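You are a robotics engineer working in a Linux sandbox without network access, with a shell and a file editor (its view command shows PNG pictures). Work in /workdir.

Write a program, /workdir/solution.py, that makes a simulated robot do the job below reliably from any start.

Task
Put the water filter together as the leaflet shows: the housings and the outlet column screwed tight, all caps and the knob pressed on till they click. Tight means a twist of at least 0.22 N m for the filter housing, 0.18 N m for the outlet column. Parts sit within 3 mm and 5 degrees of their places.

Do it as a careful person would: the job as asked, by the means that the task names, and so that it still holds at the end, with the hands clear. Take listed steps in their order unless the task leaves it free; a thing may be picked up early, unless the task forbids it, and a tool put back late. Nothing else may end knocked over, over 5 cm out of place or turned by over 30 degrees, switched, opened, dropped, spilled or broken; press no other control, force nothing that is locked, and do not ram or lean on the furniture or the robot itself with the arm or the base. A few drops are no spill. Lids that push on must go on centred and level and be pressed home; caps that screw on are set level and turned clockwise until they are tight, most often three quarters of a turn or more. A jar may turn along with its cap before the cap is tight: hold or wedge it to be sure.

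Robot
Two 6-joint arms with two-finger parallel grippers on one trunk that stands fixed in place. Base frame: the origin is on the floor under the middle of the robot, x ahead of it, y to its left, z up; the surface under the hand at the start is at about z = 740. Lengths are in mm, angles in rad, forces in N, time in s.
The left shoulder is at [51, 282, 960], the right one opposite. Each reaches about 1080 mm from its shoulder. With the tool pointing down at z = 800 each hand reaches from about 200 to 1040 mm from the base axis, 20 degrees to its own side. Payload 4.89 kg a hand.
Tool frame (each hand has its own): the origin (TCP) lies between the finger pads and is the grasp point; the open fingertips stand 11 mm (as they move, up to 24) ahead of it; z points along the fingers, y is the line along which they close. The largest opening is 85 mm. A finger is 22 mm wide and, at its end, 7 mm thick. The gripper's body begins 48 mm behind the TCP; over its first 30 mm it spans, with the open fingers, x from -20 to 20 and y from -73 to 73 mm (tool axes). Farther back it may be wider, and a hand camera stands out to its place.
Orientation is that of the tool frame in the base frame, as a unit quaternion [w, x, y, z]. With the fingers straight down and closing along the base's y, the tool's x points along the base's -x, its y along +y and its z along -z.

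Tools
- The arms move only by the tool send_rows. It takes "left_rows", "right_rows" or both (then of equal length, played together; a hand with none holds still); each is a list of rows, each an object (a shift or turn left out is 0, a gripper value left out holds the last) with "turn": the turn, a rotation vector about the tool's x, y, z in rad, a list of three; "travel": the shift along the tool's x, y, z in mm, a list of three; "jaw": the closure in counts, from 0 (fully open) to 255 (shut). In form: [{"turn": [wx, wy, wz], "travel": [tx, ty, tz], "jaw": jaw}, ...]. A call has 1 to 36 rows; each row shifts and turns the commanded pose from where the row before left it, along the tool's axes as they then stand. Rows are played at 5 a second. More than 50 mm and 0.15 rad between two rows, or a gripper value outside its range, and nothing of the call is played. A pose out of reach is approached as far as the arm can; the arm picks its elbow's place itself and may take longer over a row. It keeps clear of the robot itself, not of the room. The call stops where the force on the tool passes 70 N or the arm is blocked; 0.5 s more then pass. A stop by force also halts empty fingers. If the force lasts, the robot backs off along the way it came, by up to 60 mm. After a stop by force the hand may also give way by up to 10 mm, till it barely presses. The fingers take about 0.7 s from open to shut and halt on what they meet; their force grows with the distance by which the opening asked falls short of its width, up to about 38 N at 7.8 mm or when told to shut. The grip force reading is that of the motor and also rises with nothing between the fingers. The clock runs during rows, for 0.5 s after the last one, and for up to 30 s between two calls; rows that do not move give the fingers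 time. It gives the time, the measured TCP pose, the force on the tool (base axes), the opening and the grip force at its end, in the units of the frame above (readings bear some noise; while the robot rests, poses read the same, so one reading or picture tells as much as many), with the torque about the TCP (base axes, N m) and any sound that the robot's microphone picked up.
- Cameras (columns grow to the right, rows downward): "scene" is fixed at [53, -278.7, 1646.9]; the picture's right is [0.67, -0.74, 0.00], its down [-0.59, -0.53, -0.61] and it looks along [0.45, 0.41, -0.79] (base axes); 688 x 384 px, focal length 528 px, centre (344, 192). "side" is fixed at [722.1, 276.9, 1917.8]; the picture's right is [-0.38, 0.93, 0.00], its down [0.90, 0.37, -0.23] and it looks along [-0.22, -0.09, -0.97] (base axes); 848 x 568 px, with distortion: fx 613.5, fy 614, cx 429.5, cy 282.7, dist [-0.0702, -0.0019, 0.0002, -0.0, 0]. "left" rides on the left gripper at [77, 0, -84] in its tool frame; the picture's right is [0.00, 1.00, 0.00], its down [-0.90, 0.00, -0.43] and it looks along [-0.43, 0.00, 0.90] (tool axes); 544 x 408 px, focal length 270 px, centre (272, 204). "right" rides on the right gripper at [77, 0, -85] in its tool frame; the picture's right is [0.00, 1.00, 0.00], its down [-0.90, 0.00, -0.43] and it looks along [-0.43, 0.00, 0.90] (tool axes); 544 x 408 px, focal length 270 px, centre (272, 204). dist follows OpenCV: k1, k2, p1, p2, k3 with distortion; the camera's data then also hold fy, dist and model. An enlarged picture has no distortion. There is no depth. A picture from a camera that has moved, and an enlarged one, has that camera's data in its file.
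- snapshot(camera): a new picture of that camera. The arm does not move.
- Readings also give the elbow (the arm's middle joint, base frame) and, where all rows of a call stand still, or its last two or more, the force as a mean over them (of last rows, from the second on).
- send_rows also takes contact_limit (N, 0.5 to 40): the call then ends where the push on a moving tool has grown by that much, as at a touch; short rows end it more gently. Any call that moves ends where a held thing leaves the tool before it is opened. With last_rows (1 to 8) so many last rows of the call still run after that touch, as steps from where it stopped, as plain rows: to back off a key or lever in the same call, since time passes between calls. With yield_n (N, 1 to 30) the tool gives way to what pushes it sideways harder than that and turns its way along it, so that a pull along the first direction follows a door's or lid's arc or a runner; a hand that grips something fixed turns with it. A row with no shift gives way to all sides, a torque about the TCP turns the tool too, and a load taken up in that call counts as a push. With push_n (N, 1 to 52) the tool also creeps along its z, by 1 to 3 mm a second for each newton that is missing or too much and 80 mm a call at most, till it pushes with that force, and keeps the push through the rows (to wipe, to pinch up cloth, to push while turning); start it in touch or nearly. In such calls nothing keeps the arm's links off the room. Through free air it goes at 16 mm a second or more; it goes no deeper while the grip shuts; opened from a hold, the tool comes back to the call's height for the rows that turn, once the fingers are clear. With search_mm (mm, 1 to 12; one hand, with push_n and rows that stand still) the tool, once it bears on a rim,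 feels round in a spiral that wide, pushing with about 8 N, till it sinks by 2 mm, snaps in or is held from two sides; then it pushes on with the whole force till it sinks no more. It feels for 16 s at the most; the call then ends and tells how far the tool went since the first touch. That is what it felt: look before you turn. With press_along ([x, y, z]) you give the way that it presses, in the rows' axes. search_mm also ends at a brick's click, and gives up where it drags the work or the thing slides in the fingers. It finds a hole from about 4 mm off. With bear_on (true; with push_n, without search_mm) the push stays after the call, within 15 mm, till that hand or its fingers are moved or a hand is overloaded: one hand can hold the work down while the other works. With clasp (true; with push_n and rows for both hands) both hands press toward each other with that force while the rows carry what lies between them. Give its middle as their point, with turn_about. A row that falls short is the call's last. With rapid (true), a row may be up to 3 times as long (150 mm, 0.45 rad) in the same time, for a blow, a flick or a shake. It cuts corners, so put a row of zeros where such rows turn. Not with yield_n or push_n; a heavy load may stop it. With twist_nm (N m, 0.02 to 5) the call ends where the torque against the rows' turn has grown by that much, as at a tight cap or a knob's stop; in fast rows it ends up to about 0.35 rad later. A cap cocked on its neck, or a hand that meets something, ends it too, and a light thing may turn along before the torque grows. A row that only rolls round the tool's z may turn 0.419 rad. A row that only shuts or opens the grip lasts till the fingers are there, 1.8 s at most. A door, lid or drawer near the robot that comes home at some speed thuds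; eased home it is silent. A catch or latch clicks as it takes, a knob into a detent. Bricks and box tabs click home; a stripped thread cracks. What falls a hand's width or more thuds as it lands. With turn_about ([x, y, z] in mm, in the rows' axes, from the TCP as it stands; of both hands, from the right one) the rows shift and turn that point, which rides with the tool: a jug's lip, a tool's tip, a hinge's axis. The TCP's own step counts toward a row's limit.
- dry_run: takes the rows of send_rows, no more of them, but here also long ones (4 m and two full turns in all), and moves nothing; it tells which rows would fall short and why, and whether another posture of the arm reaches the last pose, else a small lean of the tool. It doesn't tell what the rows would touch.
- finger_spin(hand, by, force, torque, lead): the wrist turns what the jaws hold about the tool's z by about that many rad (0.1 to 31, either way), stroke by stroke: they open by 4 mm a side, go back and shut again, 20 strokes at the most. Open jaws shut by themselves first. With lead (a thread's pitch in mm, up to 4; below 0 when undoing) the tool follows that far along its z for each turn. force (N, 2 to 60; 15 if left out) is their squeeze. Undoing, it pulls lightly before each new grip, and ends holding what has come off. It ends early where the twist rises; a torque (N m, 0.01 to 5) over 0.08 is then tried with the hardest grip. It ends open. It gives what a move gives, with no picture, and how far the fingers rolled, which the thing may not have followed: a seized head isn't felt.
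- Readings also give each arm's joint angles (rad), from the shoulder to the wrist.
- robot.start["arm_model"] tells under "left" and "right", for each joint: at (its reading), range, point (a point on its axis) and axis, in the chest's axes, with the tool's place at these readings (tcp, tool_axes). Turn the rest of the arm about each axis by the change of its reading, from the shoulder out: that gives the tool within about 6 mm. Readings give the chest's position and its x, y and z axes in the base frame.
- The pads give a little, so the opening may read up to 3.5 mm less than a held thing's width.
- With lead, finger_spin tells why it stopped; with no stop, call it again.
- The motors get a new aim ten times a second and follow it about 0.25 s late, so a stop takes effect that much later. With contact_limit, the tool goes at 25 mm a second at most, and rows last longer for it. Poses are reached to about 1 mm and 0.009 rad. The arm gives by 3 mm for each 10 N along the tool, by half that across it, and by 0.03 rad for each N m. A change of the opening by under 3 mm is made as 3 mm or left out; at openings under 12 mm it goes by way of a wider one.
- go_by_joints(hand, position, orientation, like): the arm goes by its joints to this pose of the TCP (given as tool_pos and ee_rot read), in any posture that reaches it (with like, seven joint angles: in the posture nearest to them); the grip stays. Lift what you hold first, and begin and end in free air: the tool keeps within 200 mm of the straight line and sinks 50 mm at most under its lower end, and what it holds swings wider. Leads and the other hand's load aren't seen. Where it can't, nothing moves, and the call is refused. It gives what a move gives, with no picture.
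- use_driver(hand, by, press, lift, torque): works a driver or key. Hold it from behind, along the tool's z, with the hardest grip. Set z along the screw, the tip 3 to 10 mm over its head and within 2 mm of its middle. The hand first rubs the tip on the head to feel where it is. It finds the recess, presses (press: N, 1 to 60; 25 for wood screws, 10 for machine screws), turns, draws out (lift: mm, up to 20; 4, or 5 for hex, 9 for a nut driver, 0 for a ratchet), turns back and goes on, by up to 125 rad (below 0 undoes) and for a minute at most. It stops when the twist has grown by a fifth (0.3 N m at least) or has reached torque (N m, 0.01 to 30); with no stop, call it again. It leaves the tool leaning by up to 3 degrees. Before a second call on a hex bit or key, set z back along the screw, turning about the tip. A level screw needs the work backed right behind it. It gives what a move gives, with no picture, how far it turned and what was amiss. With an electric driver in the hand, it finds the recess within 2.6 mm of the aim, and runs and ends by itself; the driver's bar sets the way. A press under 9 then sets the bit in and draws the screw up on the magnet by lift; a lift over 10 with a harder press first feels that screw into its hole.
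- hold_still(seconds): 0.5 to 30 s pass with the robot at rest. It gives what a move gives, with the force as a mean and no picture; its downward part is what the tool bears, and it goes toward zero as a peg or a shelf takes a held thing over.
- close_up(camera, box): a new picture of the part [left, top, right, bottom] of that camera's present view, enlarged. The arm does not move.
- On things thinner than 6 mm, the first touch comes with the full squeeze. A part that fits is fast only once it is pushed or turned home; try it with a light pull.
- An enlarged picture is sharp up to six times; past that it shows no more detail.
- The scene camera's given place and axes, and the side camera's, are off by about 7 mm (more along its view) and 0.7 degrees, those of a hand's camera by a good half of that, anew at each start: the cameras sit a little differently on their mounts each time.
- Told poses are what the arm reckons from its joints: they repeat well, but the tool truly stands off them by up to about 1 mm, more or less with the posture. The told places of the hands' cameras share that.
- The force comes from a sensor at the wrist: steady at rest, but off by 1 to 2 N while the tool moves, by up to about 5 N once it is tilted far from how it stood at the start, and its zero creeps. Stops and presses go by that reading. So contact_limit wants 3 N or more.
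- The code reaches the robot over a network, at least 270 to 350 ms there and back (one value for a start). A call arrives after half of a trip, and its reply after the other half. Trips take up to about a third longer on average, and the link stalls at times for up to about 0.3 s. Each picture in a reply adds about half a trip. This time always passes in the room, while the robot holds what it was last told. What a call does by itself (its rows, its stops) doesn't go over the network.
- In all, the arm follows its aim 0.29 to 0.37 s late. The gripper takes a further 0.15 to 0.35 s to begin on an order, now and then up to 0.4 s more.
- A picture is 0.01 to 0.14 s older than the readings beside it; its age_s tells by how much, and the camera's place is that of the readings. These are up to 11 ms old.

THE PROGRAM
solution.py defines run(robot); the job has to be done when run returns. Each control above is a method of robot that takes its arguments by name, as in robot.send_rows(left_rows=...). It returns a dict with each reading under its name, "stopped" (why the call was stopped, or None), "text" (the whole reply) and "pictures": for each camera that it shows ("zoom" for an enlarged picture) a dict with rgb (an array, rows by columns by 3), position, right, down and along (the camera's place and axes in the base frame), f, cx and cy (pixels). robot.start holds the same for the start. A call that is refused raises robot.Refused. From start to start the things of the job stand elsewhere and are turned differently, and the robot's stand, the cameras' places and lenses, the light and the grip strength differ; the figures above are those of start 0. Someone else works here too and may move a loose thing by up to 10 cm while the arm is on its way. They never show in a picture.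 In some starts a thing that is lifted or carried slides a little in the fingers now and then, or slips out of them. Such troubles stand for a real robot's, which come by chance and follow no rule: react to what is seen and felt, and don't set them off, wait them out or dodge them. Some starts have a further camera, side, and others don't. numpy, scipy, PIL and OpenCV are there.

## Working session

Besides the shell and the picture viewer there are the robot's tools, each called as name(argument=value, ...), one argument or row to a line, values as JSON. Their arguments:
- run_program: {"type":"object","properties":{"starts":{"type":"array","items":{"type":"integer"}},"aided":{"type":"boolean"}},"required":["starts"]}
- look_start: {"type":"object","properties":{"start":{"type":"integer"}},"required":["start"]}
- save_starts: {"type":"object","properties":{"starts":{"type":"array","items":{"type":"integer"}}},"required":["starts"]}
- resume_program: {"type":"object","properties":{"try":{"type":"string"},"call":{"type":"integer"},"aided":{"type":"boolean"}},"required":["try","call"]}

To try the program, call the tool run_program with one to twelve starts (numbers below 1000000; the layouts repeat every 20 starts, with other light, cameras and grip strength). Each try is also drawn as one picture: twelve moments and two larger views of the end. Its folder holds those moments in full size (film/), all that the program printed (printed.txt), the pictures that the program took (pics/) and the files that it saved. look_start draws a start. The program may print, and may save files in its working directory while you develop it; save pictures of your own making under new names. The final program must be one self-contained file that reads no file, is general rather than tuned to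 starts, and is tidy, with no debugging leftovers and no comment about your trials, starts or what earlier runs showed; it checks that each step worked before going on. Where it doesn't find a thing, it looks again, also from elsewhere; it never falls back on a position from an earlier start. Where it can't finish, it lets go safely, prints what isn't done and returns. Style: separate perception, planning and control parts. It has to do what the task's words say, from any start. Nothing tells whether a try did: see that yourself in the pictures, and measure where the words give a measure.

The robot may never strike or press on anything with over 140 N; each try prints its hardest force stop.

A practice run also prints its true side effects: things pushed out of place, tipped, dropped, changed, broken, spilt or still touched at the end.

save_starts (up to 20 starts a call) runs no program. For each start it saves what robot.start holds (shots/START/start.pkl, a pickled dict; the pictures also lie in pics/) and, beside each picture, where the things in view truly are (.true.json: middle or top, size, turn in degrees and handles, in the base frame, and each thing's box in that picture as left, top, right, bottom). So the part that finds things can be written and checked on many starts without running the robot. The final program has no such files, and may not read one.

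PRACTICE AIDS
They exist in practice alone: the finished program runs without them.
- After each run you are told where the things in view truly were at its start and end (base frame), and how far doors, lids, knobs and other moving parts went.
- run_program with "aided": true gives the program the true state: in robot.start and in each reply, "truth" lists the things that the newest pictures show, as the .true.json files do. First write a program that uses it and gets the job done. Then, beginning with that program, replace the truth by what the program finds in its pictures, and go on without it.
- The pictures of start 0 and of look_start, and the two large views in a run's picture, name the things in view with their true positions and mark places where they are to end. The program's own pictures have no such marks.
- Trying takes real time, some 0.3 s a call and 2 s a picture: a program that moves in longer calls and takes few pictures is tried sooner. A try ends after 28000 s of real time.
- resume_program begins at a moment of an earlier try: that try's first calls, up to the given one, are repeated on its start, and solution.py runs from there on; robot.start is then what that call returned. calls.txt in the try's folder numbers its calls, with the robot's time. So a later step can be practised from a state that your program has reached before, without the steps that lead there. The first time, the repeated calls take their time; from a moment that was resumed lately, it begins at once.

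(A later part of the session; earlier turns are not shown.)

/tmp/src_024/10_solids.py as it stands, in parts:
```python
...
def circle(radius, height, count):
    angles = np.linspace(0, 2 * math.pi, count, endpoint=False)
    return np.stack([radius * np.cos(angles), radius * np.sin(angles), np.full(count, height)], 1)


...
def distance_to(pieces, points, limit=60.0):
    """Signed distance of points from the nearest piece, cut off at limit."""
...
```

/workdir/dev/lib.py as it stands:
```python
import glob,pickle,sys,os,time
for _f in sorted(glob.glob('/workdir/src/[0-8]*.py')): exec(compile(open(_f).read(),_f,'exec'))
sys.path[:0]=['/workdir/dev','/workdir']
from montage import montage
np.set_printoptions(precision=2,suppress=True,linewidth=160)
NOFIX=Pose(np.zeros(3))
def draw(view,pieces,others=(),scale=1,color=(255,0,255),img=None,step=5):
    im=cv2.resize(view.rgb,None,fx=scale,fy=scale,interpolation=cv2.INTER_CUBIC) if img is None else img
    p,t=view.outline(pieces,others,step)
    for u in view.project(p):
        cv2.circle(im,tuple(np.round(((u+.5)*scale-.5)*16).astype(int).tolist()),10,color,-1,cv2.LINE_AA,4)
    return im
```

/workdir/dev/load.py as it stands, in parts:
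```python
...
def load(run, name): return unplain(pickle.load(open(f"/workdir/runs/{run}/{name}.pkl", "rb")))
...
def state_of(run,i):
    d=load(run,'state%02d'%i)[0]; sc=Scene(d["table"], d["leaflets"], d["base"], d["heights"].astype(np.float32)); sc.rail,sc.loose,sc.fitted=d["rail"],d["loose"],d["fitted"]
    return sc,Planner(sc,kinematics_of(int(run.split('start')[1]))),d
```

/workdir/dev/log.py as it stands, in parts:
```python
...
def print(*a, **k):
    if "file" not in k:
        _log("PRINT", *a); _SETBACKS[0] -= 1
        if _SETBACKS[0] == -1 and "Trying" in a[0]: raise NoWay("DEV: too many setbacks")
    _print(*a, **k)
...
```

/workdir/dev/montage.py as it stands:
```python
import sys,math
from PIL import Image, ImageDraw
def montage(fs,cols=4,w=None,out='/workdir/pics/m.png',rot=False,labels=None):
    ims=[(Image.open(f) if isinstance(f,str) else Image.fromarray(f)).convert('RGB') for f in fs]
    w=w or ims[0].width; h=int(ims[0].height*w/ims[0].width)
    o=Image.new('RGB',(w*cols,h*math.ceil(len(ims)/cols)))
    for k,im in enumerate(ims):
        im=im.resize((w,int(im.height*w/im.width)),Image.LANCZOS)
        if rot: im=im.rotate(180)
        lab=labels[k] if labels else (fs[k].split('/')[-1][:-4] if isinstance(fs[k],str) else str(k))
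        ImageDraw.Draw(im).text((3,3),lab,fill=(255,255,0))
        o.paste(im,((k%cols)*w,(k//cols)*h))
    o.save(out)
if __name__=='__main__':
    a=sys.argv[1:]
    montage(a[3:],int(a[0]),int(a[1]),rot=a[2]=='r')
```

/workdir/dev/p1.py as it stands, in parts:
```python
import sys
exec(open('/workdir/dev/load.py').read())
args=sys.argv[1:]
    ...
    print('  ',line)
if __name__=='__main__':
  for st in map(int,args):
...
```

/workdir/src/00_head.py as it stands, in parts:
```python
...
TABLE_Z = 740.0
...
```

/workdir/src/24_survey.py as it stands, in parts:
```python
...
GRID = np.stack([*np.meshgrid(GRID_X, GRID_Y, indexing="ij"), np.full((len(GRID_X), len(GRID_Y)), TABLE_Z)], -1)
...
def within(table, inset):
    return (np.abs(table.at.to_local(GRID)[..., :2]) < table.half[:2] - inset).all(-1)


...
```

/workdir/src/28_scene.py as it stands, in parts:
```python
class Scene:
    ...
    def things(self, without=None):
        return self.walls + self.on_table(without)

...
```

```bash
cd /workdir && cat src/30_arm.py src/26_measure.py src/90_run.py dev/load.py dev/log.py
```

```text
# ======================================================================================
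# Planning: the arm's postures, grasps and paths
# ======================================================================================

LINK_RADII = np.array([42.0, 42.0, 44.0, 44.0, 62.0, 64.0, 60.0])


def distance_to_line(points, start, end):
    along = end - start
    share = np.clip(dot(points - start, along) / dot(along, along), 0, 1)
    return np.linalg.norm(points - start - share[..., None] * along, axis=-1)


def angle_about(a, b, axis):
    return np.arctan2(dot(np.cross(a, b), axis), dot(a, b) - dot(a, axis) * dot(b, axis))


class Kinematics:
    """Closed-form joint angles and link places of one arm, in the posture that it starts in."""

    def __init__(self, model, chest):
        used = [i for i, (low, high) in enumerate(model["range"]) if high > low]
        self.at = np.array(model["at"])[used]
        self.range = np.array(model["range"])[used]
        self.points = chest.to_world(np.array(model["point"])[used])
        self.axes = unit(np.array(model["axis"])[used] @ chest.R.T)
        self.tool = Pose(chest.to_world(model["tcp"]), chest.R @ np.array(model["tool_axes"]).T)
        root, shoulder, elbow, wrist, second, last = self.points
        normal = self.axes[1]
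        centre = last + self.axes[5] * ((second - last) @ self.axes[5])
        self.setback = (self.tool.p - centre) @ self.tool.axis
        self.sideways = [(p - root) @ normal for p in (shoulder, elbow, wrist, centre)]
        self.wrist_length = (wrist - centre) @ self.axes[4]
        self.limbs = [v - normal * (v @ normal) for v in (elbow - shoulder, wrist - elbow)]
        self.flip = np.sign(np.cross(normal, self.axes[5]) @ self.axes[4])
        self.spin_sign = np.sign(self.axes[5] @ self.tool.axis)

    def solve(self, positions, rotations):
        """Joint angles (n, 6), whether each pose is in easy reach, and the ends of the links (n, 7, 2, 3)."""
        root, normal0 = self.points[0], self.axes[1]
        tool_x, tool_z = rotations[:, :, 0], rotations[:, :, 2]
        centre = positions - self.setback * tool_z
        offset = centre - root
        away = np.hypot(offset[:, 0], offset[:, 1])
        bearing = np.arctan2(offset[:, 1], offset[:, 0]) - np.arcsin(np.clip(self.sideways[3] / away, -1, 1))
        ahead = np.stack([np.cos(bearing), np.sin(bearing), 0 * bearing], 1)
        normal = np.cross(UP, ahead)
        last_axis = self.spin_sign * tool_z
        crossed = np.cross(normal, last_axis)
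        wrist_axis = self.flip * unit(crossed + 1e-9)
        wrist = centre + self.wrist_length * wrist_axis + (self.sideways[2] - self.sideways[3]) * normal
        upper, fore = (np.linalg.norm(limb) for limb in self.limbs)
        out, rise = dot(wrist - root, ahead), (wrist - root)[:, 2]
        span = np.hypot(out, rise)
        slope = np.arctan2(rise, out) + np.arccos(np.clip((upper**2 + span**2 - fore**2) / (2 * upper * span), -1, 1))
        upper_limb = upper * (np.cos(slope)[:, None] * ahead + np.sin(slope)[:, None] * UP)
        fore_limb = out[:, None] * ahead + rise[:, None] * UP - upper_limb
        pitches = [angle_about(UP, new, normal) - angle_about(UP, old, normal0) for new, old in
                   ((upper_limb, self.limbs[0]), (fore_limb, self.limbs[1]), (wrist_axis, self.axes[4]))]
        changes = np.stack([
            angle_about(normal0, normal, self.axes[0]), pitches[0], pitches[1] - pitches[0],
            (pitches[2] - pitches[1]) * np.sign(self.axes[3] @ normal0),
            angle_about(normal, last_axis, wrist_axis) - angle_about(normal0, self.axes[5], self.axes[4]),
            angle_about(wrist_axis, tool_x, last_axis) - angle_about(self.axes[4], self.tool.R[:, 0], self.axes[5])], 1)
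        middle = self.range.mean(1)
        joints = middle + wrap(self.at + changes - middle)
        easy = ((joints > self.range[:, 0] + 0.08) & (joints < self.range[:, 1] - 0.08)).all(1)
        easy &= (span < 0.985 * (upper + fore)) & (away > 190) & (np.linalg.norm(crossed, axis=1) > 0.4)
        elbow = root + upper_limb + self.sideways[1] * normal
        inward = np.sign(self.sideways[3]) * normal
        shoulder = root + self.sideways[0] * normal
        links = ((positions - 150 * tool_z, centre - 25 * tool_z),
                 (centre, centre + 1.25 * self.wrist_length * wrist_axis),
                 (centre + self.wrist_length * wrist_axis, wrist - 32 * inward),
                 (wrist, elbow),
                 (elbow - 30 * inward, elbow + 160 * inward),
                 (shoulder - 140 * inward, shoulder + 20 * inward),
                 (shoulder, shoulder + upper_limb))
        return joints, easy, np.moveaxis(np.array(links), 2, 0)

    def solids(self, pose, margin):
        """The arm and its hand at a tool pose, thickened by the margin."""
        links = self.solve(pose.p[None], pose.R[None])[2][0]
        rods = [rod(a - radius * unit(b - a), b + radius * unit(b - a), radius + margin)
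                for (a, b), radius in zip(links, LINK_RADII)]
        return rods + [rod(pose.to_world(UP * 25), pose.to_world(-UP * 150), 95 + margin)]


# --------------------------------------------------------------------------------------
# Perception: close measurements
# --------------------------------------------------------------------------------------

def calibrate(stations, base):
    """A hand camera's true pose on its mount, relative to the told one, from views of the bosses.

    stations are lists of views taken with the TCP at one place; base is roughly known.
    """
    sightings = []
    for station, views in enumerate(stations):
        for view, boss in itertools.product(views, BOSSES):
            if view.contains(view.project(base.to_world(boss.at.p + UP * BOSS_TOP)), 20):
                fit = fit_solid([view], [boss], [base], (10, 10, 5, 0, 0, 0), 12, size_sigma=0)
                points, tangents = view.outline(placed([boss], fit.pose))
                if fit.support > 0.45:
                    sightings.append((view, station, fit.pose.to_local(points), view.match_edges(points, tangents, 1.5)))

    def unpack(x):
        return Pose(x[:3], turn(x[3:6])), Pose(base.p + [x[6], x[7], 0], turn(UP * x[8]) @ base.R), x[9:].reshape(-1, 3)

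    def residuals(x):
        correction, pose, offsets = unpack(x)
        terms = [x[:3] / 5, x[3:6] / 0.008, x[6:9] / (20, 20, 0.1), x[9:] / 0.25]
        for view, station, points, (edges, normals, weight) in sightings:
            error = dot(view.project(pose.to_world(points) + offsets[station], view.told @ correction) - edges, normals)
            terms.append(error / np.sqrt(1 + np.abs(error)) * np.sqrt(weight * 30 / len(error)) / 0.4)
        return np.concatenate(terms)

    return unpack(least_squares(residuals, np.zeros(9 + 3 * len(stations))).x)[:2]


def likelier(expected, other, lead):
    """The expected fit, unless the other has more support by that lead."""
    return other if other.support > expected.support + lead else expected


def fit_held(view, tool, kind, hold):
    """Where a held part lies in the tool's frame; it is taken to have stayed unless it has clearly slid."""
    model = placed(kind.model, hold)
    if kind.squash:
        model = [replace(piece, squash=1 - kind.squash / kind.width) for piece in model]
    droop = 0.08 if kind.aside else 0.006
    twist = 0.1 if kind is SPOUT else 0.04 if kind.aside else 0.0
    size_sigma = 0.03 if kind.squash else 0.005
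    stayed = fit_solid([view], model, [tool], (0.4, 0.4, 0.5, droop, 0.015, twist), 3.0, (), tool.R, size_sigma)
    guesses = [tool @ Pose(np.zeros(3), turn((0.0, tilt, 0.0))) for tilt in (0.0, -0.1, 0.1, -0.22, 0.22, -0.36, 0.36)]
    slid = fit_solid([view], model, guesses, (2.5, 0.6, 5.0, droop, 0.1, twist), 10.0, (), tool.R, size_sigma)
    fit = likelier(stayed, slid, 0.0 if np.linalg.norm(stayed.pose.p - tool.p) > 2.0 else 0.06)
    return replace(fit, pose=tool.inverse() @ fit.pose @ hold)


def fit_seated(view, kind, seat, others):
    """Where a part lies that has been let go on its guide; a ring may hang cocked."""
    twist, lean = 0.15 * (kind is SPOUT), 0.1 if kind.is_ring else 0.01
    home = fit_solid([view], kind.model, [seat], (0.5, 0.5, 0.7, 0.01, 0.01, twist), 2.0, others)
    guesses = [seat.shifted(UP * rise) for rise in (4.0, 8.0, 12.0, 16.0)]
    if kind.is_ring:
        guesses += [Pose(seat.p + UP * rise, turn(tilt * heading(yaw)))
                    for rise, tilt in ((8.0, 0.3), (13.0, 0.15)) for yaw in np.arange(8) * math.pi / 4]
    return likelier(home, fit_solid([view], kind.model, guesses, (1, 1, 4, lean, lean, twist), 2.0, others), 0.06)


def shows_socket(view, part):
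    """Whether a cap that is taken for upright has its hole on top."""
    radius, top = part.kind.socket, part.kind.height
    rim = Round(((radius, top - 0.1), (radius, top)), rims=((radius, top),), sides=False)
    return fit_solid([view], [rim], [part.pose], (0.5, 0.5, 0.3, 0, 0, 0), 1.0, size_sigma=0.1).support > 0.25


def fit_guide(view, base, stack, guide, others):
    """The base's pose as the stack at one place shows it, and as the guide on top alone does."""
    whole = fit_solid([view], stack, [base], (6, 6, 0.4, 0, 0, 0), 12.0, others)
    if any(guide is piece for piece in BASE_MODEL):
        return whole, whole.pose
    wider = placed([piece for piece in stack if piece.radius > guide.radius + 1], whole.pose)
    alone = fit_solid([view], [guide], [whole.pose], (1, 1, 0.3, 0, 0, 0), 1.2, others + wider)
    return whole, alone.pose if alone.support > LEAST_SUPPORT else whole.pose


def run(robot):
    job, steps = Job(robot), leaflet_steps()
    try:
        job.survey()
        while steps:
            job.do(steps[0])
            steps.pop(0)
        print("The filter is put together.")
    except (Setback, NoWay, robot.Refused) as trouble:
        print(f"Stopped: {trouble}. Not fitted: {', '.join(step.kind.name for step in steps)}.")
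    job.withdraw()
exec(open('/workdir/dev/lib.py').read())
def unplain(x):
    if isinstance(x, list): return [unplain(y) for y in x]
    if isinstance(x, tuple) and x and isinstance(x[0], str):
        if x[0] == "Kind": return next(k for k in KINDS if k.name == x[1])
        if x[0] == "dict": return {unplain(k): unplain(v) for k, v in x[1]}
        if x[0] == "View": return View(x[1], x[2], unplain(x[3]), unplain(x[4]))
        if x[0] in ("Pose", "Round", "Block", "Part"): return globals()[x[0]](**{k: unplain(v) for k, v in x[1].items()})
    return x
def load(run, name): return unplain(pickle.load(open(f"/workdir/runs/{run}/{name}.pkl", "rb")))
def kinematics_of(st):
    s=pickle.load(open(f'/workdir/shots/{st%20}/start.pkl','rb')); chest=Pose(np.array(s['chest position'],float),np.array(s['chest axes'],float).T)
    return {h:Kinematics(s['arm_model'][h],chest) for h in HANDS}
def state_of(run,i):
    d=load(run,'state%02d'%i)[0]; sc=Scene(d["table"], d["leaflets"], d["base"], d["heights"].astype(np.float32)); sc.rail,sc.loose,sc.fitted=d["rail"],d["loose"],d["fitted"]
    return sc,Planner(sc,kinematics_of(int(run.split('start')[1]))),d


# ---------------- development logging (not part of the final program) ----------------
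import pickle, time, traceback
np.set_printoptions(precision=2, suppress=True, linewidth=200)
_LOG = open("log.txt", "w"); _N = [0]; _JOB = [None]; _CLOCK = [0.0]; _CALLS = [0]; _T0 = time.time()
def _log(*a):
    print("c%d t%.0f" % (_CALLS[0], _CLOCK[0]), *a, file=_LOG); _LOG.flush()
def _shot(name, view, pieces, others=()):
    im = view.rgb.copy()
    for u in view.project(view.outline(pieces, others, 8)[0]):
        cv2.circle(im, tuple(np.round(u * 16).astype(int).tolist()), 14, (255, 0, 255), -1, cv2.LINE_AA, 4)
    _N[0] += 1; cv2.imwrite("v%03d_%s.jpg" % (_N[0], name.replace(" ", "_")), im[..., ::-1]); return "v%03d" % _N[0]
def plain(x):
        if isinstance(x, View): return ("View", dict(rgb=x.rgb, position=x.told.p, right=x.told.R[:, 0], down=x.told.R[:, 1], along=x.told.R[:, 2], f=x.f, cx=x.centre[0] + .5, cy=x.centre[1] + .5), x.hand, plain(x.told.inverse() @ x.pose), plain(x.hand_pieces))
        if isinstance(x, Kind): return ("Kind", x.name)
        if isinstance(x, (Pose, Round, Block, Part)): return (type(x).__name__, {k: plain(v) for k, v in x.__dict__.items()})
        if isinstance(x, list): return [plain(y) for y in x]
        if isinstance(x, dict): return ("dict", [(plain(k), plain(v)) for k, v in x.items()])
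        return x
def unplain(x):
    if isinstance(x, list): return [unplain(y) for y in x]
    if isinstance(x, tuple) and x and isinstance(x[0], str):
        if x[0] == "Kind": return next(k for k in KINDS if k.name == x[1])
        if x[0] == "dict": return {unplain(k): unplain(v) for k, v in x[1]}
        if x[0] in ("Pose", "Round", "Block", "Part"): return globals()[x[0]](**{k: unplain(v) for k, v in x[1].items()})
    return x
def _keep(name, *data):
    pickle.dump([plain(d) for d in data], open(name + ".pkl", "wb"))
_ALL = open("all.txt", "w"); _STATE = None
class _Robot:
    def __init__(s, r): s.r = r; s.start = r.start; s.Refused = r.Refused
    def __getattr__(s, name):
        def call(**kw):
            _CALLS[0] += 1; rep = getattr(s.r, name)(**kw); _CLOCK[0] = rep.get("clock", _CLOCK[0])
            ex = {k: str(v)[:160] for k, v in rep.items() if not k.startswith(("left_", "right_", "chest", "stopped in")) and "joints allow" not in k and k not in ("text", "pictures", "clock", "truth", "arm_model", "stops so far") and v is not None}
            if "changed by as much" in ex.get("stopped", ""): ex["stopped"] = "touch"
            h = kw.get("hand") or kw.get("camera") or ("left" if "left_rows" in kw else "right")
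            if name not in ("snapshot", "close_up"):
                print("c%d t%.1f real %.0f" % (_CALLS[0], _CLOCK[0], time.time() - _T0), name, h, len(kw.get(h + "_rows", [])), {k: v for k, v in kw.items() if "rows" not in k and k != "press_along"}, "aim", _JOB[0].arms[h].aim.p, "at", rep.get(h + "_tool_pos"), "F", rep.get(h + "_ft_force"), "T", rep.get(h + "_wrist_torque"), "open", rep.get(h + "_opening"), rep.get(h + "_grasp_force"), ex, file=_ALL); _ALL.flush()
            if name not in ("snapshot", "close_up") and (ex or "push_n" in kw):
                _log("     ", name, {k: v for k, v in kw.items() if "rows" not in k and k != "press_along"}, ex, rep.get(h + "_tool_pos"), "F", rep.get(h + "_ft_force"), "open", rep.get(h + "_opening"))
            return rep
        return call
def _wrap(owner, name, after):
    get = (lambda: owner[name]) if isinstance(owner, dict) else (lambda: getattr(owner, name))
    f = get()
    def g(*a, **k):
        r = f(*a, **k); after(r, *a, **k); return r
    owner.__setitem__(name, g) if isinstance(owner, dict) else setattr(owner, name, g)
_ang = lambda T: "%.0f/%.0f" % (math.degrees(wrap(yaw_of(T.R[:, 1]) - math.pi / 2)), math.degrees(math.asin(T.R[2, 0])))
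def _a_part(r, part, views, reach, others):
    if views[0].f > 280 or len(views) == 1 and reach != 6.0:
        n = _shot("part_" + part.kind.name, views[0], placed(part.kind.model, r.pose), others); _keep(n, part, views, reach, list(others))
        _log("   sight", n, r.pose.p, "d", r.pose.p - part.pose.p, "dyaw %.1f" % math.degrees(turn_of(r.pose.R @ part.pose.R.T)[2]), "sup %.2f scale %.3f" % (r.support, r.scale))
def _a_held(r, view, tool, kind, hold):
    n = _shot("held_" + kind.name, view, placed(kind.model, tool @ r.pose)); _keep(n, view, tool, kind, hold)
    _log("   held ", n, "d", r.pose.p - hold.p, "turn", np.degrees(turn_of(r.pose.R @ hold.R.T)), "sup %.2f scale %.3f" % (r.support, r.scale))
def _a_guide(r, view, base, stack, guide, others):
    n = _shot("guide", view, placed(stack, r[0].pose), others); _keep(n, view, base, stack, guide, others)
    _log("   guide", n, "d", r[0].pose.p - base.p, "alone", r[1].p - r[0].pose.p, "sup %.2f scale %.3f" % (r[0].support, r[0].scale))
def _a_seated(r, view, kind, seat, others):
    n = _shot("seated_" + kind.name, view, placed(kind.model, r.pose), others); _keep(n, view, kind, seat, list(others))
    _log("   seated", n, "d", r.pose.p - seat.p, "turn", np.degrees(turn_of(r.pose.R @ seat.R.T)), "sup %.2f scale %.3f" % (r.support, r.scale))
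_wrap(globals(), "fit_seated", _a_seated); _wrap(globals(), "shows_socket", lambda r, view, part: r and _log("   SOCKET"))
_wrap(globals(), "fit_part", _a_part); _wrap(globals(), "fit_held", _a_held); _wrap(globals(), "fit_guide", _a_guide)
_wrap(globals(), "calibrate", lambda r, st, b: _log("calibrated", [len(v) for v in st], r[0].p, np.degrees(turn_of(r[0].R)), r[1].p, "%.2f" % math.degrees(yaw_of(r[1].R[:, 0]))))
_wrap(Planner, "transfer", lambda T, s, step, *a: _log(step.kind.name, step.x, T.hand, "STAGE" if T.staged else "", T.pick.p.round(), _ang(T.pick), T.opening, "->", T.place.p.round(), _ang(T.place), "cost %.1f" % T.cost, "real %.0f" % (time.time() - _T0)))
_wrap(Job, "insert", lambda r, s, arm, step, place: _log("   insert", r, "foot %.1f" % s.foot(arm), "rest", step.rest))
_wrap(Job, "press", lambda r, s, arm, step, force, side=0: _log("   press %.1f" % r, force, arm.heard))
_wrap(Job, "take", lambda r, s, T: _log("   take", r, s.arms[T.hand].opening, s.arms[T.hand].grip))
_wrap(Job, "find_base", lambda r, s: _log("   find_base", s.scene.base.p, "%.2f" % math.degrees(yaw_of(s.scene.base.R[:, 0]))))
_wrap(Job, "overview", lambda r, s: _keep("overview", r))
_wrap(Survey, "find", lambda r, s, kind, expected, known, fallen=False: (_log("   find", kind.name, [(p.middle.round().tolist(), round(p.pose.lean, 1), round(float(p.score), 2)) for p in r[:kind.count + 1 + 2 * fallen]]), fallen and _keep("search%d" % _CALLS[0], s.views, kind, known)))
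def _a_survey(r, s):
    sc = s.scene; _keep("scene", sc.table, sc.leaflets, sc.base, sc.relief.heights, sc.loose, {h: (a.correction.p, a.correction.R) for h, a in s.arms.items()}, s.tone)
_wrap(Job, "survey", _a_survey)
_wrap(Job, "__init__", lambda r, s, robot: _JOB.__setitem__(0, s))
_do, _survey = Job.do, Job.survey
def _do_logged(s, step):
    sc, index = s.scene, len(s.scene.fitted)
    if _STATE and [(q.kind, q.x) for q in leaflet_steps()].index((step.kind, step.x)) < index: return
    _keep("state%02d" % index, dict(call=_CALLS[0], table=sc.table, leaflets=sc.leaflets, base=sc.base, heights=sc.relief.heights.astype(np.uint8), rail=sc.rail, loose=sc.loose, fitted=sc.fitted,
        corr={h: a.correction for h, a in s.arms.items()}, tone=s.tone, busy=s.busy, last=s.last_seen))
    _log("==== STEP", index, step.kind.name, "real %.0f" % (time.time() - _T0), "cpu %.0f" % time.process_time(), "rss %d" % (__import__("resource").getrusage(0).ru_maxrss // 1024))
    _do(s, step)
def _survey_or_state(s):
    if not _STATE: return _survey(s)
    import base64, zlib
    d = unplain(pickle.loads(zlib.decompress(base64.b64decode(_STATE)))[0]); _CALLS[0] = d["call"]
    s.scene = Scene(d["table"], d["leaflets"], d["base"], d["heights"].astype(np.float32)); s.scene.rail, s.scene.loose, s.scene.fitted = d["rail"], d["loose"], d["fitted"]
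    s.planner, s.tone, s.busy, s.last_seen = Planner(s.scene, s.kinematics), d["tone"], d["busy"], d["last"]
    for h, a in s.arms.items(): a.correction = d["corr"][h]
Job.do, Job.survey = _do_logged, _survey_or_state
_print = print; _SETBACKS = [10]
def print(*a, **k):
    if "file" not in k:
        _log("PRINT", *a); _SETBACKS[0] -= 1
        if _SETBACKS[0] == -1 and "Trying" in a[0]: raise NoWay("DEV: too many setbacks")
    _print(*a, **k)
_run = run
def run(robot):
    try: _run(_Robot(robot))
    except Exception: _log(traceback.format_exc()); raise
    _print("calls", _CALLS[0], "clock", _CLOCK[0], "real %.0f" % (time.time() - _T0))
```

```bash
cd /workdir && for s in 11 18 12; do echo "=== $s"; cut -c1-220 runs/025_start$s/log.txt | tail -45; done
```

```text
=== 11
c32 t49 calibrated [6, 3, 1, 1, 1, 1] [ 1.81  2.21 -4.12] [ 0.1  -0.16 -0.1 ] [449.66 198.81 740.  ] 90.69
c48 t76 calibrated [6, 3, 1, 1, 1, 1] [ 2.66  0.47 -3.66] [-0.32 -0.06  0.52] [449.65 197.91 740.  ] 90.72
c48 t76    find housing [([285.0, 409.0, 768.0], 1.6, 0.61), ([613.0, 419.0, 769.0], 1.6, 0.58), ([283.0, 551.0, 768.0], 1.6, 0.52), ([249.0, 483.0, 768.0], 1.6, 0.01)]
c48 t76    find sediment cartridge [([446.0, 452.0, 777.0], 0.0, 0.82), ([602.0, -393.0, 776.0], 0.0, 0.25)]
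c48 t76    find carbon cartridge [([225.0, 191.0, 777.0], 0.0, 0.56), ([192.0, -310.0, 776.0], 0.0, 0.05)]
c48 t76    find resin cartridge [([543.0, 335.0, 776.0], 0.0, 0.76), ([311.0, -441.0, 776.0], 0.0, 0.22)]
c48 t76    find seal [([339.0, 273.0, 758.0], 0.0, 0.58), ([317.0, 99.0, 758.0], 0.0, 0.56), ([328.0, 186.0, 758.0], 0.0, 0.55), ([341.0, 140.0, 759.0], 0.0, 0.05)]
c48 t76    find outlet washer [([308.0, 32.0, 759.0], 0.0, 0.78), ([390.0, -358.0, 758.0], 0.0, 0.31)]
c48 t76    find outlet column [([651.0, -163.0, 813.0], 0.0, 0.56), ([310.0, -420.0, 813.0], 0.0, 0.18)]
c48 t76    find riser pipe [([508.0, -120.0, 798.0], 0.0, 0.29), ([553.0, -117.0, 798.0], 0.0, 0.27), ([463.0, -123.0, 798.0], 0.0, 0.21), ([467.0, -133.0, 798.0], 0.0, 0.05)]
c48 t76    find retainer cap [([510.0, -234.0, 748.0], 0.0, 0.74), ([666.0, -267.0, 748.0], 0.0, 0.68), ([334.0, -274.0, 748.0], 0.0, 0.64), ([466.0, -362.0, 748.0], 0.0, 0.25)]
c48 t76    find inlet cap [([710.0, -141.0, 749.0], 0.0, 0.7), ([389.0, -444.0, 749.0], 0.0, 0.14)]
c48 t76    find knob [([428.0, -246.0, 750.0], 0.0, 0.33), ([566.0, -109.0, 750.0], 0.0, 0.14)]
c48 t76    find spout [([285.0, -91.0, 750.0], 0.0, 0.46), ([329.0, 8.0, 750.0], 0.0, 0.31)]
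c48 t76 ==== STEP 0 inlet cap real 150 cpu 19 rss 442
c48 t76 PRINT Stopped: no grasp reaches the inlet cap. Not fitted: inlet cap, seal, seal, seal, riser pipe, riser pipe, riser pipe, sediment cartridge, carbon cartridge, resin cartridge, retainer cap, retainer cap, retai
=== 18
c32 t52 calibrated [6, 3, 1, 1, 1, 1] [ 0.52 -5.23  2.89] [-0.06 -0.45 -0.27] [597.36  95.69 740.  ] -87.24
c48 t80 calibrated [6, 3, 1, 1, 1, 1] [-1.24  2.61  0.02] [-0.02 -0.12 -0.4 ] [597.19  94.37 740.  ] -87.40
c48 t80    find housing [([490.0, 462.0, 769.0], 1.6, 0.7), ([379.0, 445.0, 769.0], 1.6, 0.62), ([715.0, 429.0, 769.0], 1.6, 0.57), ([428.0, 420.0, 768.0], 1.6, 0.05)]
c48 t80    find sediment cartridge [([528.0, 325.0, 777.0], 0.0, 0.8), ([533.0, -543.0, 776.0], 0.0, 0.11)]
c48 t80    find carbon cartridge [([600.0, 338.0, 776.0], 0.0, 0.65), ([585.0, -126.0, 776.0], 0.0, 0.08)]
c48 t80    find resin cartridge [([651.0, 597.0, 776.0], 0.0, 0.84), ([457.0, -433.0, 776.0], 0.0, 0.24)]
c48 t80    find seal [([447.0, 82.0, 758.0], 0.0, 0.62), ([442.0, 169.0, 759.0], 0.0, 0.62), ([453.0, -6.0, 758.0], 0.0, 0.6), ([459.0, 126.0, 758.0], 0.0, 0.02)]
c48 t80    find outlet washer [([457.0, -73.0, 758.0], 0.0, 0.79), ([537.0, -361.0, 758.0], 0.0, 0.24)]
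c48 t80    find outlet column [([815.0, -159.0, 813.0], 0.0, 0.69), ([587.0, -418.0, 813.0], 0.0, 0.21)]
c48 t80    find riser pipe [([559.0, -134.0, 798.0], 0.0, 0.33), ([604.0, -133.0, 798.0], 0.0, 0.31), ([648.0, -133.0, 798.0], 0.0, 0.3), ([601.0, -598.0, 798.0], 0.0, 0.0)]
c48 t80    find retainer cap [([690.0, 110.0, 749.0], 0.0, 0.77), ([447.0, -214.0, 749.0], 0.0, 0.75), ([370.0, 78.0, 749.0], 0.0, 0.74), ([631.0, -359.0, 748.0], 0.0, 0.21)]
c48 t80    find inlet cap [([510.0, -302.0, 749.0], 0.0, 0.82), ([544.0, -435.0, 749.0], 0.0, 0.15)]
c48 t80    find knob [([749.0, -218.0, 750.0], 0.0, 0.33), ([629.0, -124.0, 750.0], 0.0, 0.12)]
c48 t80    find spout [([637.0, -193.0, 750.0], 0.0, 0.46), ([581.0, -126.0, 750.0], 0.0, 0.22)]
c48 t80 ==== STEP 0 inlet cap real 150 cpu 20 rss 425
c48 t80 inlet cap -160.0 left  [ 509. -298.  768.] -75/-20 40.0 -> [585. 254. 799.] 0/-20 cost 2.8 real 152
c50 t103    sight v001 [ 508.5  -301.98  740.3 ] d [-1.25 -0.04 -0.03] dyaw 0.0 sup 0.85 scale 0.999
c50 t103    SOCKET
c50 t103    take False 40.5 0.0
c50 t103 inlet cap -160.0 left STAGE [ 501. -290.  766.] -60/-45 40.0 -> [ 505. -253.  764.] 90/45 cost 1.3 real 176
c52 t109    sight v002 [ 507.02 -299.85  757.32] d [-1.49  2.14 -0.98] dyaw -0.0 sup 0.76 scale 0.980
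c52 t109    SOCKET
c56 t118    take True 20.0 26.9
c59 t128    held  v003 d [-0.78  0.74 -0.6 ] turn [ 0.3  -4.98 -0.01] sup 0.54 scale 1.000
c62 t136       send_rows {'contact_limit': 5.0} {'stopped': 'touch'} [505.5, -254.9, 765.7] F [0.7, -1.1, 1.6] open 20.0
c64 t139 inlet cap -160.0 left STAGE [ 505. -270.  767.] -90/-11 40.0 -> [ 572. -268.  766.] 0/-11 cost 2.9 real 230
c67 t150    sight v004 [ 505.88 -266.88  750.52] d [ 1.12 -3.03 -0.3 ] dyaw -0.6 sup 0.87 scale 0.989
c71 t159    take True 20.0 26.5
c73 t165    held  v005 d [-0.24  0.68 -0.44] turn [-0.14  1.04  0.  ] sup 0.83 scale 0.997
c76 t172       send_rows {'contact_limit': 5.0} {'stopped': 'touch'} [571.7, -268.6, 767.4] F [-0.3, -0.6, 1.4] open 20.0
c78 t176 PRINT Stopped: no grasp reaches the inlet cap. Not fitted: inlet cap, seal, seal, seal, riser pipe, riser pipe, riser pipe, sediment cartridge, carbon cartridge, resin cartridge, retainer cap, retainer cap, reta
=== 12
c391 t816       send_rows {'contact_limit': 7.0} {'stopped': 'touch'} [597.6, 294.7, 890.7] F [-1.3, -0.5, 0.5] open 56.4
c391 t816    insert True foot 42.8 rest 43.4
c392 t886       finger_spin {'hand': 'left', 'by': 20.215465770925622, 'force': 25, 'torque': 0.36, 'lead': 2.3} {'fingers rolled': '18.326', 'strokes': '7'} [598.1, 294.8, 887.1] F [1.1, -0.8, 0.9] open 70.4
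c393 t910       finger_spin {'hand': 'left', 'by': 5.0, 'force': 25, 'torque': 0.36, 'lead': 2.3} {'stopped': 'the twist at the wrist rose to the torque asked for', 'fingers rolled': '0.506', 'strokes': '2'} [598.2, 294.
c396 t917       send_rows {'contact_limit': 5.0} {'stopped': 'touch'} [598.2, 294.5, 915.8] F [1.4, -0.4, 1.9] open 0.0
c397 t918    press 0.7 0.0 
c397 t918 ==== STEP 15 housing real 1833 cpu 59 rss 424
c397 t918 housing 72.0 left STAGE [410. 648. 773.] 28/-35 77.0 -> [474. 501. 834.] 15/55 cost 0.5 real 1833
c399 t923    sight v062 [492.91 691.38 768.5 ] d [-0.64  0.28  0.23] dyaw 0.2 sup 0.48 scale 1.005
c403 t932    take True 56.8 37.7
c405 t935    held  v063 d [-0.43  0.01 -0.84] turn [-0.25 -0.37 -0.  ] sup 0.66 scale 1.003
c408 t942       send_rows {'contact_limit': 5.0} {'stopped': 'touch'} [473.9, 501.4, 834.3] F [-0.3, -1.5, 0.7] open 56.8
c410 t945 housing 72.0 left  [469. 500. 847.] 30/0 77.0 -> [589. 209. 885.] -15/0 cost 0.0 real 1878
c412 t948    sight v064 [469.33 500.59 739.62] d [0.12 0.26 0.03] dyaw -0.0 sup 0.55 scale 1.002
c416 t956    take True 56.4 37.5
c418 t961    held  v065 d [-0.33  0.07  0.21] turn [-0.08 -0.42  0.  ] sup 0.63 scale 1.002
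c419 t961    guide v066 d [0.04 0.23 0.25] alone [0. 0. 0.] sup 0.60 scale 1.012
c423 t972    insert True foot 42.8 rest 43.4
c424 t1039       finger_spin {'hand': 'left', 'by': 20.215465770925622, 'force': 25, 'torque': 0.36, 'lead': 2.3} {'fingers rolled': '18.151', 'strokes': '7'} [587.6, 208.8, 886.6] F [1.4, -0.6, 0.9] open 70.4
c425 t1063       finger_spin {'hand': 'left', 'by': 5.0, 'force': 25, 'torque': 0.36, 'lead': 2.3} {'stopped': 'the twist at the wrist rose to the torque asked for', 'fingers rolled': '0.681', 'strokes': '2'} [587.3, 208
c428 t1070       send_rows {'contact_limit': 5.0} {'stopped': 'touch'} [588.4, 209.6, 915.9] F [1.2, -1.0, 2.1] open 0.0
c429 t1071    press 0.8 0.0 
c429 t1071 ==== STEP 16 outlet washer real 2253 cpu 62 rss 424
c429 t1071 outlet washer 146.0 left  [404.  95. 778.] -60/0 48.0 -> [581. 136. 794.] 45/0 cost 1.7 real 2253
c431 t1075    sight v067 [403.99  94.99 755.72] d [ 0.08 -0.18  0.08] dyaw -0.0 sup 0.98 scale 1.003
c436 t1084    take True 24.5 6.4
c438 t1089    held  v068 d [ 0.82 -0.56  1.51] turn [ 0.24 -1.23  0.  ] sup 0.85 scale 0.982
c439 t1089    guide v069 d [-1.13  0.05  0.24] alone [0. 0. 0.] sup 0.62 scale 1.006
c447 t1101    insert True foot 39.9 rest 43.0
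c451 t1107    seated v070 d [0.71 0.09 0.34] turn [ 0.22 -0.08 -0.  ] sup 0.92 scale 0.999
c451 t1107 ==== STEP 17 outlet column real 2307 cpu 65 rss 424
c451 t1107 outlet column 146.0 left  [623. -17. 856.] -30/0 46.5 -> [579. 136. 894.] -15/0 cost 0.0 real 2307
c453 t1113    sight v071 [622.55 -16.35 739.71] d [-0.19  0.9   0.18] dyaw 0.0 sup 0.72 scale 1.009
c458 t1123    take True 26.9 38.2
c460 t1125    held  v072 d [-1.17 -0.8  -0.8 ] turn [ 0.06 -0.44  0.  ] sup 0.70 scale 1.005
c461 t1125    guide v073 d [0.96 0.48 0.02] alone [0. 0. 0.] sup 0.75 scale 1.001
c469 t1139       send_rows {'contact_limit': 7.0} {'stopped': 'touch'} [580.6, 136.1, 900.8] F [1.5, -0.9, -1.5] open 26.9
c469 t1139    insert True foot 44.0 rest 45.0
c470 t1206       finger_spin {'hand': 'left', 'by': 30.0, 'force': 25, 'torque': 0.3, 'lead': 1.45} {'fingers rolled': '18.326', 'strokes': '7'} [580.2, 136.4, 896.4] F [1.4, -0.5, 1.4] open 40.8
c471 t1236       finger_spin {'hand': 'left', 'by': 5.0, 'force': 25, 'torque': 0.3, 'lead': 1.45} {'fingers rolled': '4.992', 'strokes': '3'} [579.7, 136.3, 894.9] F [1.5, -0.9, 0.9] open 40.8
c472 t1262       finger_spin {'hand': 'left', 'by': 5.0, 'force': 25, 'torque': 0.3, 'lead': 1.45} {'stopped': 'the twist at the wrist rose to the torque asked for', 'fingers rolled': '1.85', 'strokes': '3'} [579.6, 136.
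c475 t1268       send_rows {'contact_limit': 5.0} {'stopped': 'touch'} [581.0, 136.1, 947.2] F [1.2, -0.4, 1.6] open 0.0
c476 t1270    press 0.1 0.0 
c476 t1270 ==== STEP 18 spout real 2797 cpu 66 rss 424
c476 t1270 PRINT Stopped: no grasp reaches the spout. Not fitted: spout, knob.
```

```bash
cd /workdir && ls runs/025_start18/ | head -30 && python3 dev/montage.py 3 540 n runs/025_start18/v001*.jpg runs/025_start18/v002*.jpg runs/025_start18/v003*.jpg runs/025_start18/v004*.jpg runs/025_start18/v005*.jpg; grep -c SOCKET runs/02[45]_*/log.txt
```

```text
all.txt
calls.txt
film
film.png
log.txt
overview.pkl
pics
printed.txt
scene.pkl
solution.py
state00.pkl
v001.pkl
v001_part_inlet_cap.jpg
v002.pkl
v002_part_inlet_cap.jpg
v003.pkl
v003_held_inlet_cap.jpg
v004.pkl
v004_part_inlet_cap.jpg
v005.pkl
v005_held_inlet_cap.jpg
runs/024_start1/log.txt:0
runs/024_start10/log.txt:0
runs/024_start3/log.txt:0
runs/024_start4/log.txt:0
runs/024_start5/log.txt:0
runs/024_start6/log.txt:0
runs/024_start7/log.txt:0
runs/024_start8/log.txt:0
runs/024_start9/log.txt:0
runs/025_start11/log.txt:0
runs/025_start12/log.txt:0
runs/025_start13/log.txt:0
runs/025_start14/log.txt:0
runs/025_start15/log.txt:0
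runs/025_start16/log.txt:0
runs/025_start17/log.txt:0
runs/025_start18/log.txt:2
runs/025_start19/log.txt:0
runs/025_start7/log.txt:0
```

View /workdir/pics/m.png

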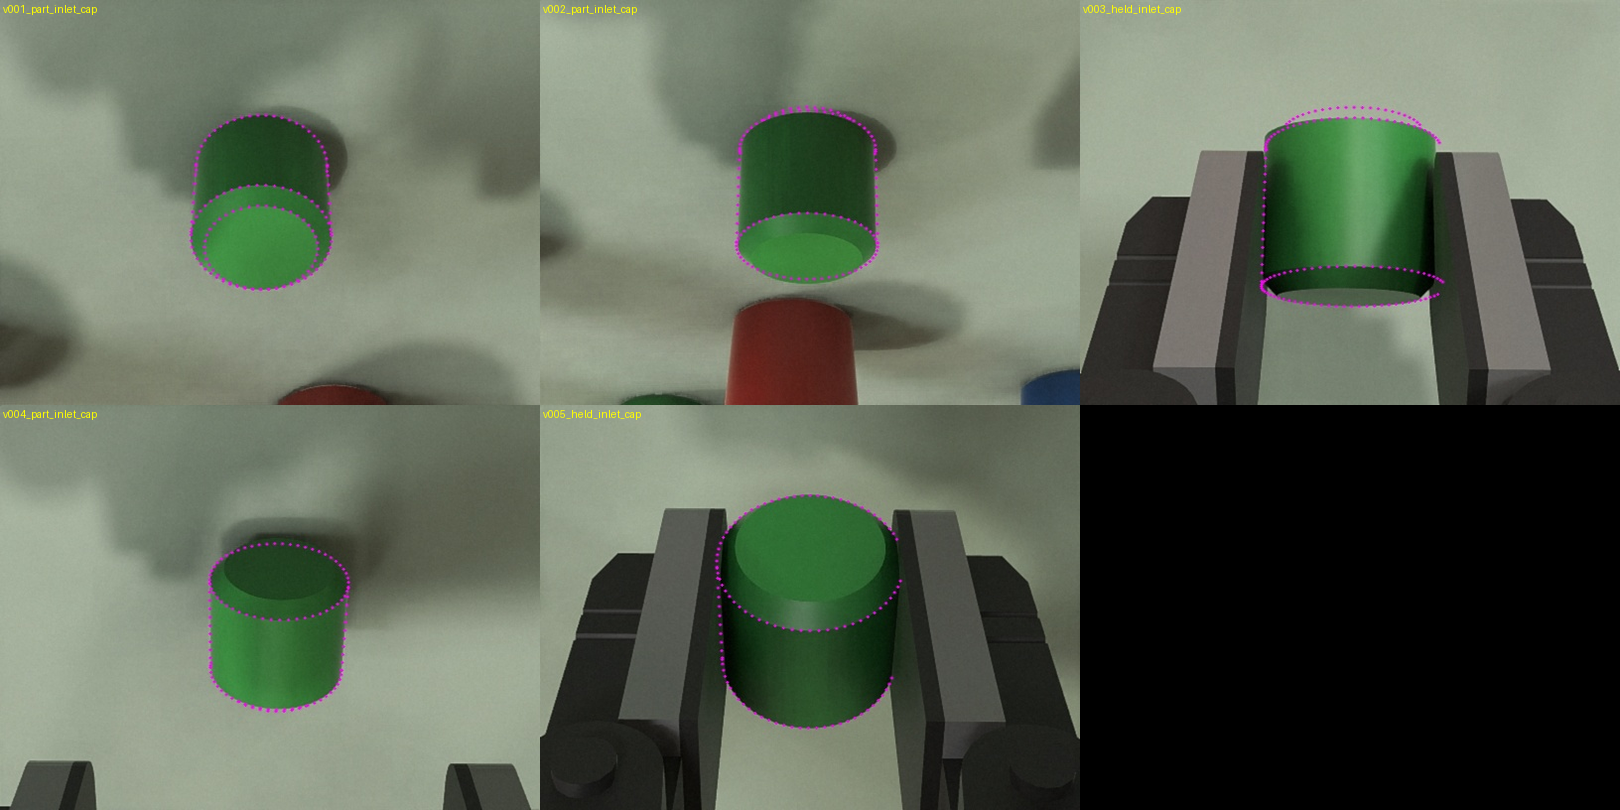

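```bash
cd /workdir && cat > dev/top.py <<'EOF'
exec(open('/workdir/dev/load.py').read())
def top(sc, marks=()):
    h=sc.relief.heights; im=np.zeros(h.shape+(3,),np.uint8)+np.where(within(sc.table,0),200,120).astype(np.uint8)[...,None]
    im[h>0]=np.stack([np.clip(255-h[h>0]*2,0,255),np.clip(200-h[h>0]*1.5,0,255),np.full((h>0).sum(),255)],1)
    for z,col in ((TABLE_Z+8,(255,150,0)),(TABLE_Z+60,(160,60,0))):
        g=GRID.copy(); g[...,2]=z
        im[distance_to(sc.things()+sc.rail,g)<0]=col
    g0=GRID[0,0]; d1=GRID[1,0]-g0; d2=GRID[0,1]-g0
    im=cv2.resize(im,None,fx=2,fy=2,interpolation=cv2.INTER_NEAREST)
    def px(p): 
        r=np.linalg.lstsq(np.stack([d1[:2],d2[:2]],1),(np.asarray(p)-g0)[:2],rcond=None)[0]; return (int(r[1]*2),int(r[0]*2))
    for p in sc.loose: cv2.putText(im,p.kind.name[:6],px(p.middle),0,0.4,(0,0,0),1)
    for m in marks: cv2.circle(im,px(m),3,(0,160,0),-1)
    return im
if __name__=='__main__':
    ims=[top(state_of(r,int(i))[0]) for r,i in (a.split(':') for a in sys.argv[1:])]
    cv2.imwrite('/workdir/pics/m.png',np.concatenate(ims,0)); print(ims[0].shape, GRID[0,0],GRID[-1,-1])
EOF
python3 dev/top.py 025_start11:0 025_start12:18; cat src/24_survey.py | head -120
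```

```text
(768, 1256, 3) [ 120. -620.  740.] [1077.5  947.5  740. ]


# --------------------------------------------------------------------------------------
# Perception: what stands where on the table
# --------------------------------------------------------------------------------------

CELL = 2.5
GRID_X, GRID_Y = np.arange(120.0, 1080.0, CELL), np.arange(-620.0, 950.0, CELL)
GRID = np.stack([*np.meshgrid(GRID_X, GRID_Y, indexing="ij"), np.full((len(GRID_X), len(GRID_Y)), TABLE_Z)], -1)
LEAFLET_LEAN, LEAFLET_LENGTH = 0.52, 330.0
TALLEST_THING = 160.0


def stencil(size, yaw, inside):
    """A kernel over the grid that averages the cells for which inside(along, across) holds."""
    line = CELL * np.arange(-math.ceil(size / CELL), math.ceil(size / CELL) + 1)
    x, y = np.meshgrid(line, line, indexing="ij")
    kernel = inside(x * math.cos(yaw) + y * math.sin(yaw), y * math.cos(yaw) - x * math.sin(yaw))
    return kernel.astype(np.float32) / max(kernel.sum(), 1)


def annulus(inner, outer):
    return stencil(outer, 0, lambda a, b: (np.hypot(a, b) >= inner) & (np.hypot(a, b) <= outer))


def bar(yaw, start, end, half_width, hollow=0.0):
    size = math.hypot(max(abs(start), abs(end)), half_width)
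    return stencil(size, yaw, lambda a, b: (a >= start) & (a <= end) & (abs(b) <= half_width) & (abs(b) >= hollow))


def border(yaw, half_length, half_width, gap, breadth):
    def inside(a, b):
        out = np.maximum(np.abs(a) - half_length, np.abs(b) - half_width)
        return (out >= gap) & (out <= gap + breadth)
    return stencil(math.hypot(half_length, half_width) + 1.5 * max(gap + breadth, 0), yaw, inside)


def contrast(plane, inside, outside):
    """For each cell the plane's mean under one kernel less that under another."""
    size = max(len(inside), len(outside))
    inside, outside = (np.pad(kernel, (size - len(kernel)) // 2) for kernel in (inside, outside))
    return cv2.filter2D(plane, -1, inside - outside, borderType=cv2.BORDER_CONSTANT)


def best_over(yaws, score):
    scores = np.stack([score(yaw) for yaw in yaws])
    return scores.max(0), np.asarray(yaws)[scores.argmax(0)]


def peaks(score, spacing, least, count):
    """Grid indices of the highest maxima that lie apart from each other."""
    score, found = score.astype(np.float32), []
    while len(found) < count and score.max() > least:
        row, column = np.unravel_index(score.argmax(), score.shape)
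        found.append((row, column))
        cv2.circle(score, (int(column), int(row)), round(spacing / CELL), -1.0, -1)
    return found


def front_edge(cells, depth):
    """The frame of the straight near edge of a region of the grid, and the points on that edge."""
    columns = np.flatnonzero(cells.any(0))
    points = GRID[cells[:, columns].argmax(0), columns]
    points = points[np.abs(points[:, 0] - np.percentile(points[:, 0], 35)) < depth]
    slope, offset = least_squares(lambda c: points[:, 0] - c[0] * points[:, 1] - c[1],
                                  (0.0, np.median(points[:, 0])), loss="cauchy", f_scale=2.0).x
    frame = upright((offset, 0.0), 0.0, -math.atan(slope))
    return frame, frame.to_local(points)


def within(table, inset):
    return (np.abs(table.at.to_local(GRID)[..., :2]) < table.half[:2] - inset).all(-1)


class Relief:
    """Whatever stands on the table up to the given heights over the grid, as a solid."""
    STEP = 2 * CELL

    def __init__(self, heights):
        self.heights = heights
        coarse = ndimage.maximum_filter(heights, 2)[::2, ::2]
        levels = np.arange(self.STEP / 2, TALLEST_THING + 70, self.STEP)
        self.field = np.float32(ndimage.distance_transform_edt(coarse[..., None] < levels, self.STEP) - self.STEP / 2)
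        self.at = Pose(GRID[0, 0] + UP * self.STEP / 2)
        self.sphere = np.zeros(3), 1e5

    def distance(self, q):
        above = np.maximum(q[:, 2] - self.STEP * (self.field.shape[2] - 1), 0)
        return above + ndimage.map_coordinates(self.field, q.T / self.STEP, order=1, mode="nearest")


class Survey:
    """Wide views of the table, laid over each other on level planes."""

    def __init__(self, views, tone):
        self.views = views
        self.masks = [colour_masks(view, tone[view.hand]) for view in views]
        self.clear = [unhidden(view, view.hand_pieces) for view in views]

    def ignore(self, pieces):
        """Leaves out of what follows the pixels that these known things cover."""
        self.clear = [clear & unhidden(view, pieces) for view, clear in zip(self.views, self.clear)]

    def layers(self, colour, height):
        """Each view's mask on the plane at that height, and where the view sees that plane."""
        layers = []
        for view, masks, clear in zip(self.views, self.masks, self.clear):
            lens = np.array([[view.f, 0, view.centre[0]], [0, view.f, view.centre[1]], [0, 0, 1]])
            to_pixels = lens @ np.c_[CELL * view.pose.R.T[:, [1, 0]], view.pose.to_local(GRID[0, 0] + UP * height)]
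            layers.append([cv2.warpPerspective(image, to_pixels, GRID.shape[1::-1],
                                               flags=cv2.INTER_LINEAR | cv2.WARP_INVERSE_MAP)
                           for image in np.float32([masks[colour], clear])])
        values, seen = np.moveaxis(layers, 1, 0)
        return values * (seen > 0.9), seen > 0.9

    def plane(self, colour, *heights):
        sums = np.sum([[layer.sum(0) for layer in self.layers(colour, height)] for height in heights], 0)
        return (sums[0] / (sums[1] + 0.15 * len(heights))).astype(np.float32)

    def empty(self, height):
```

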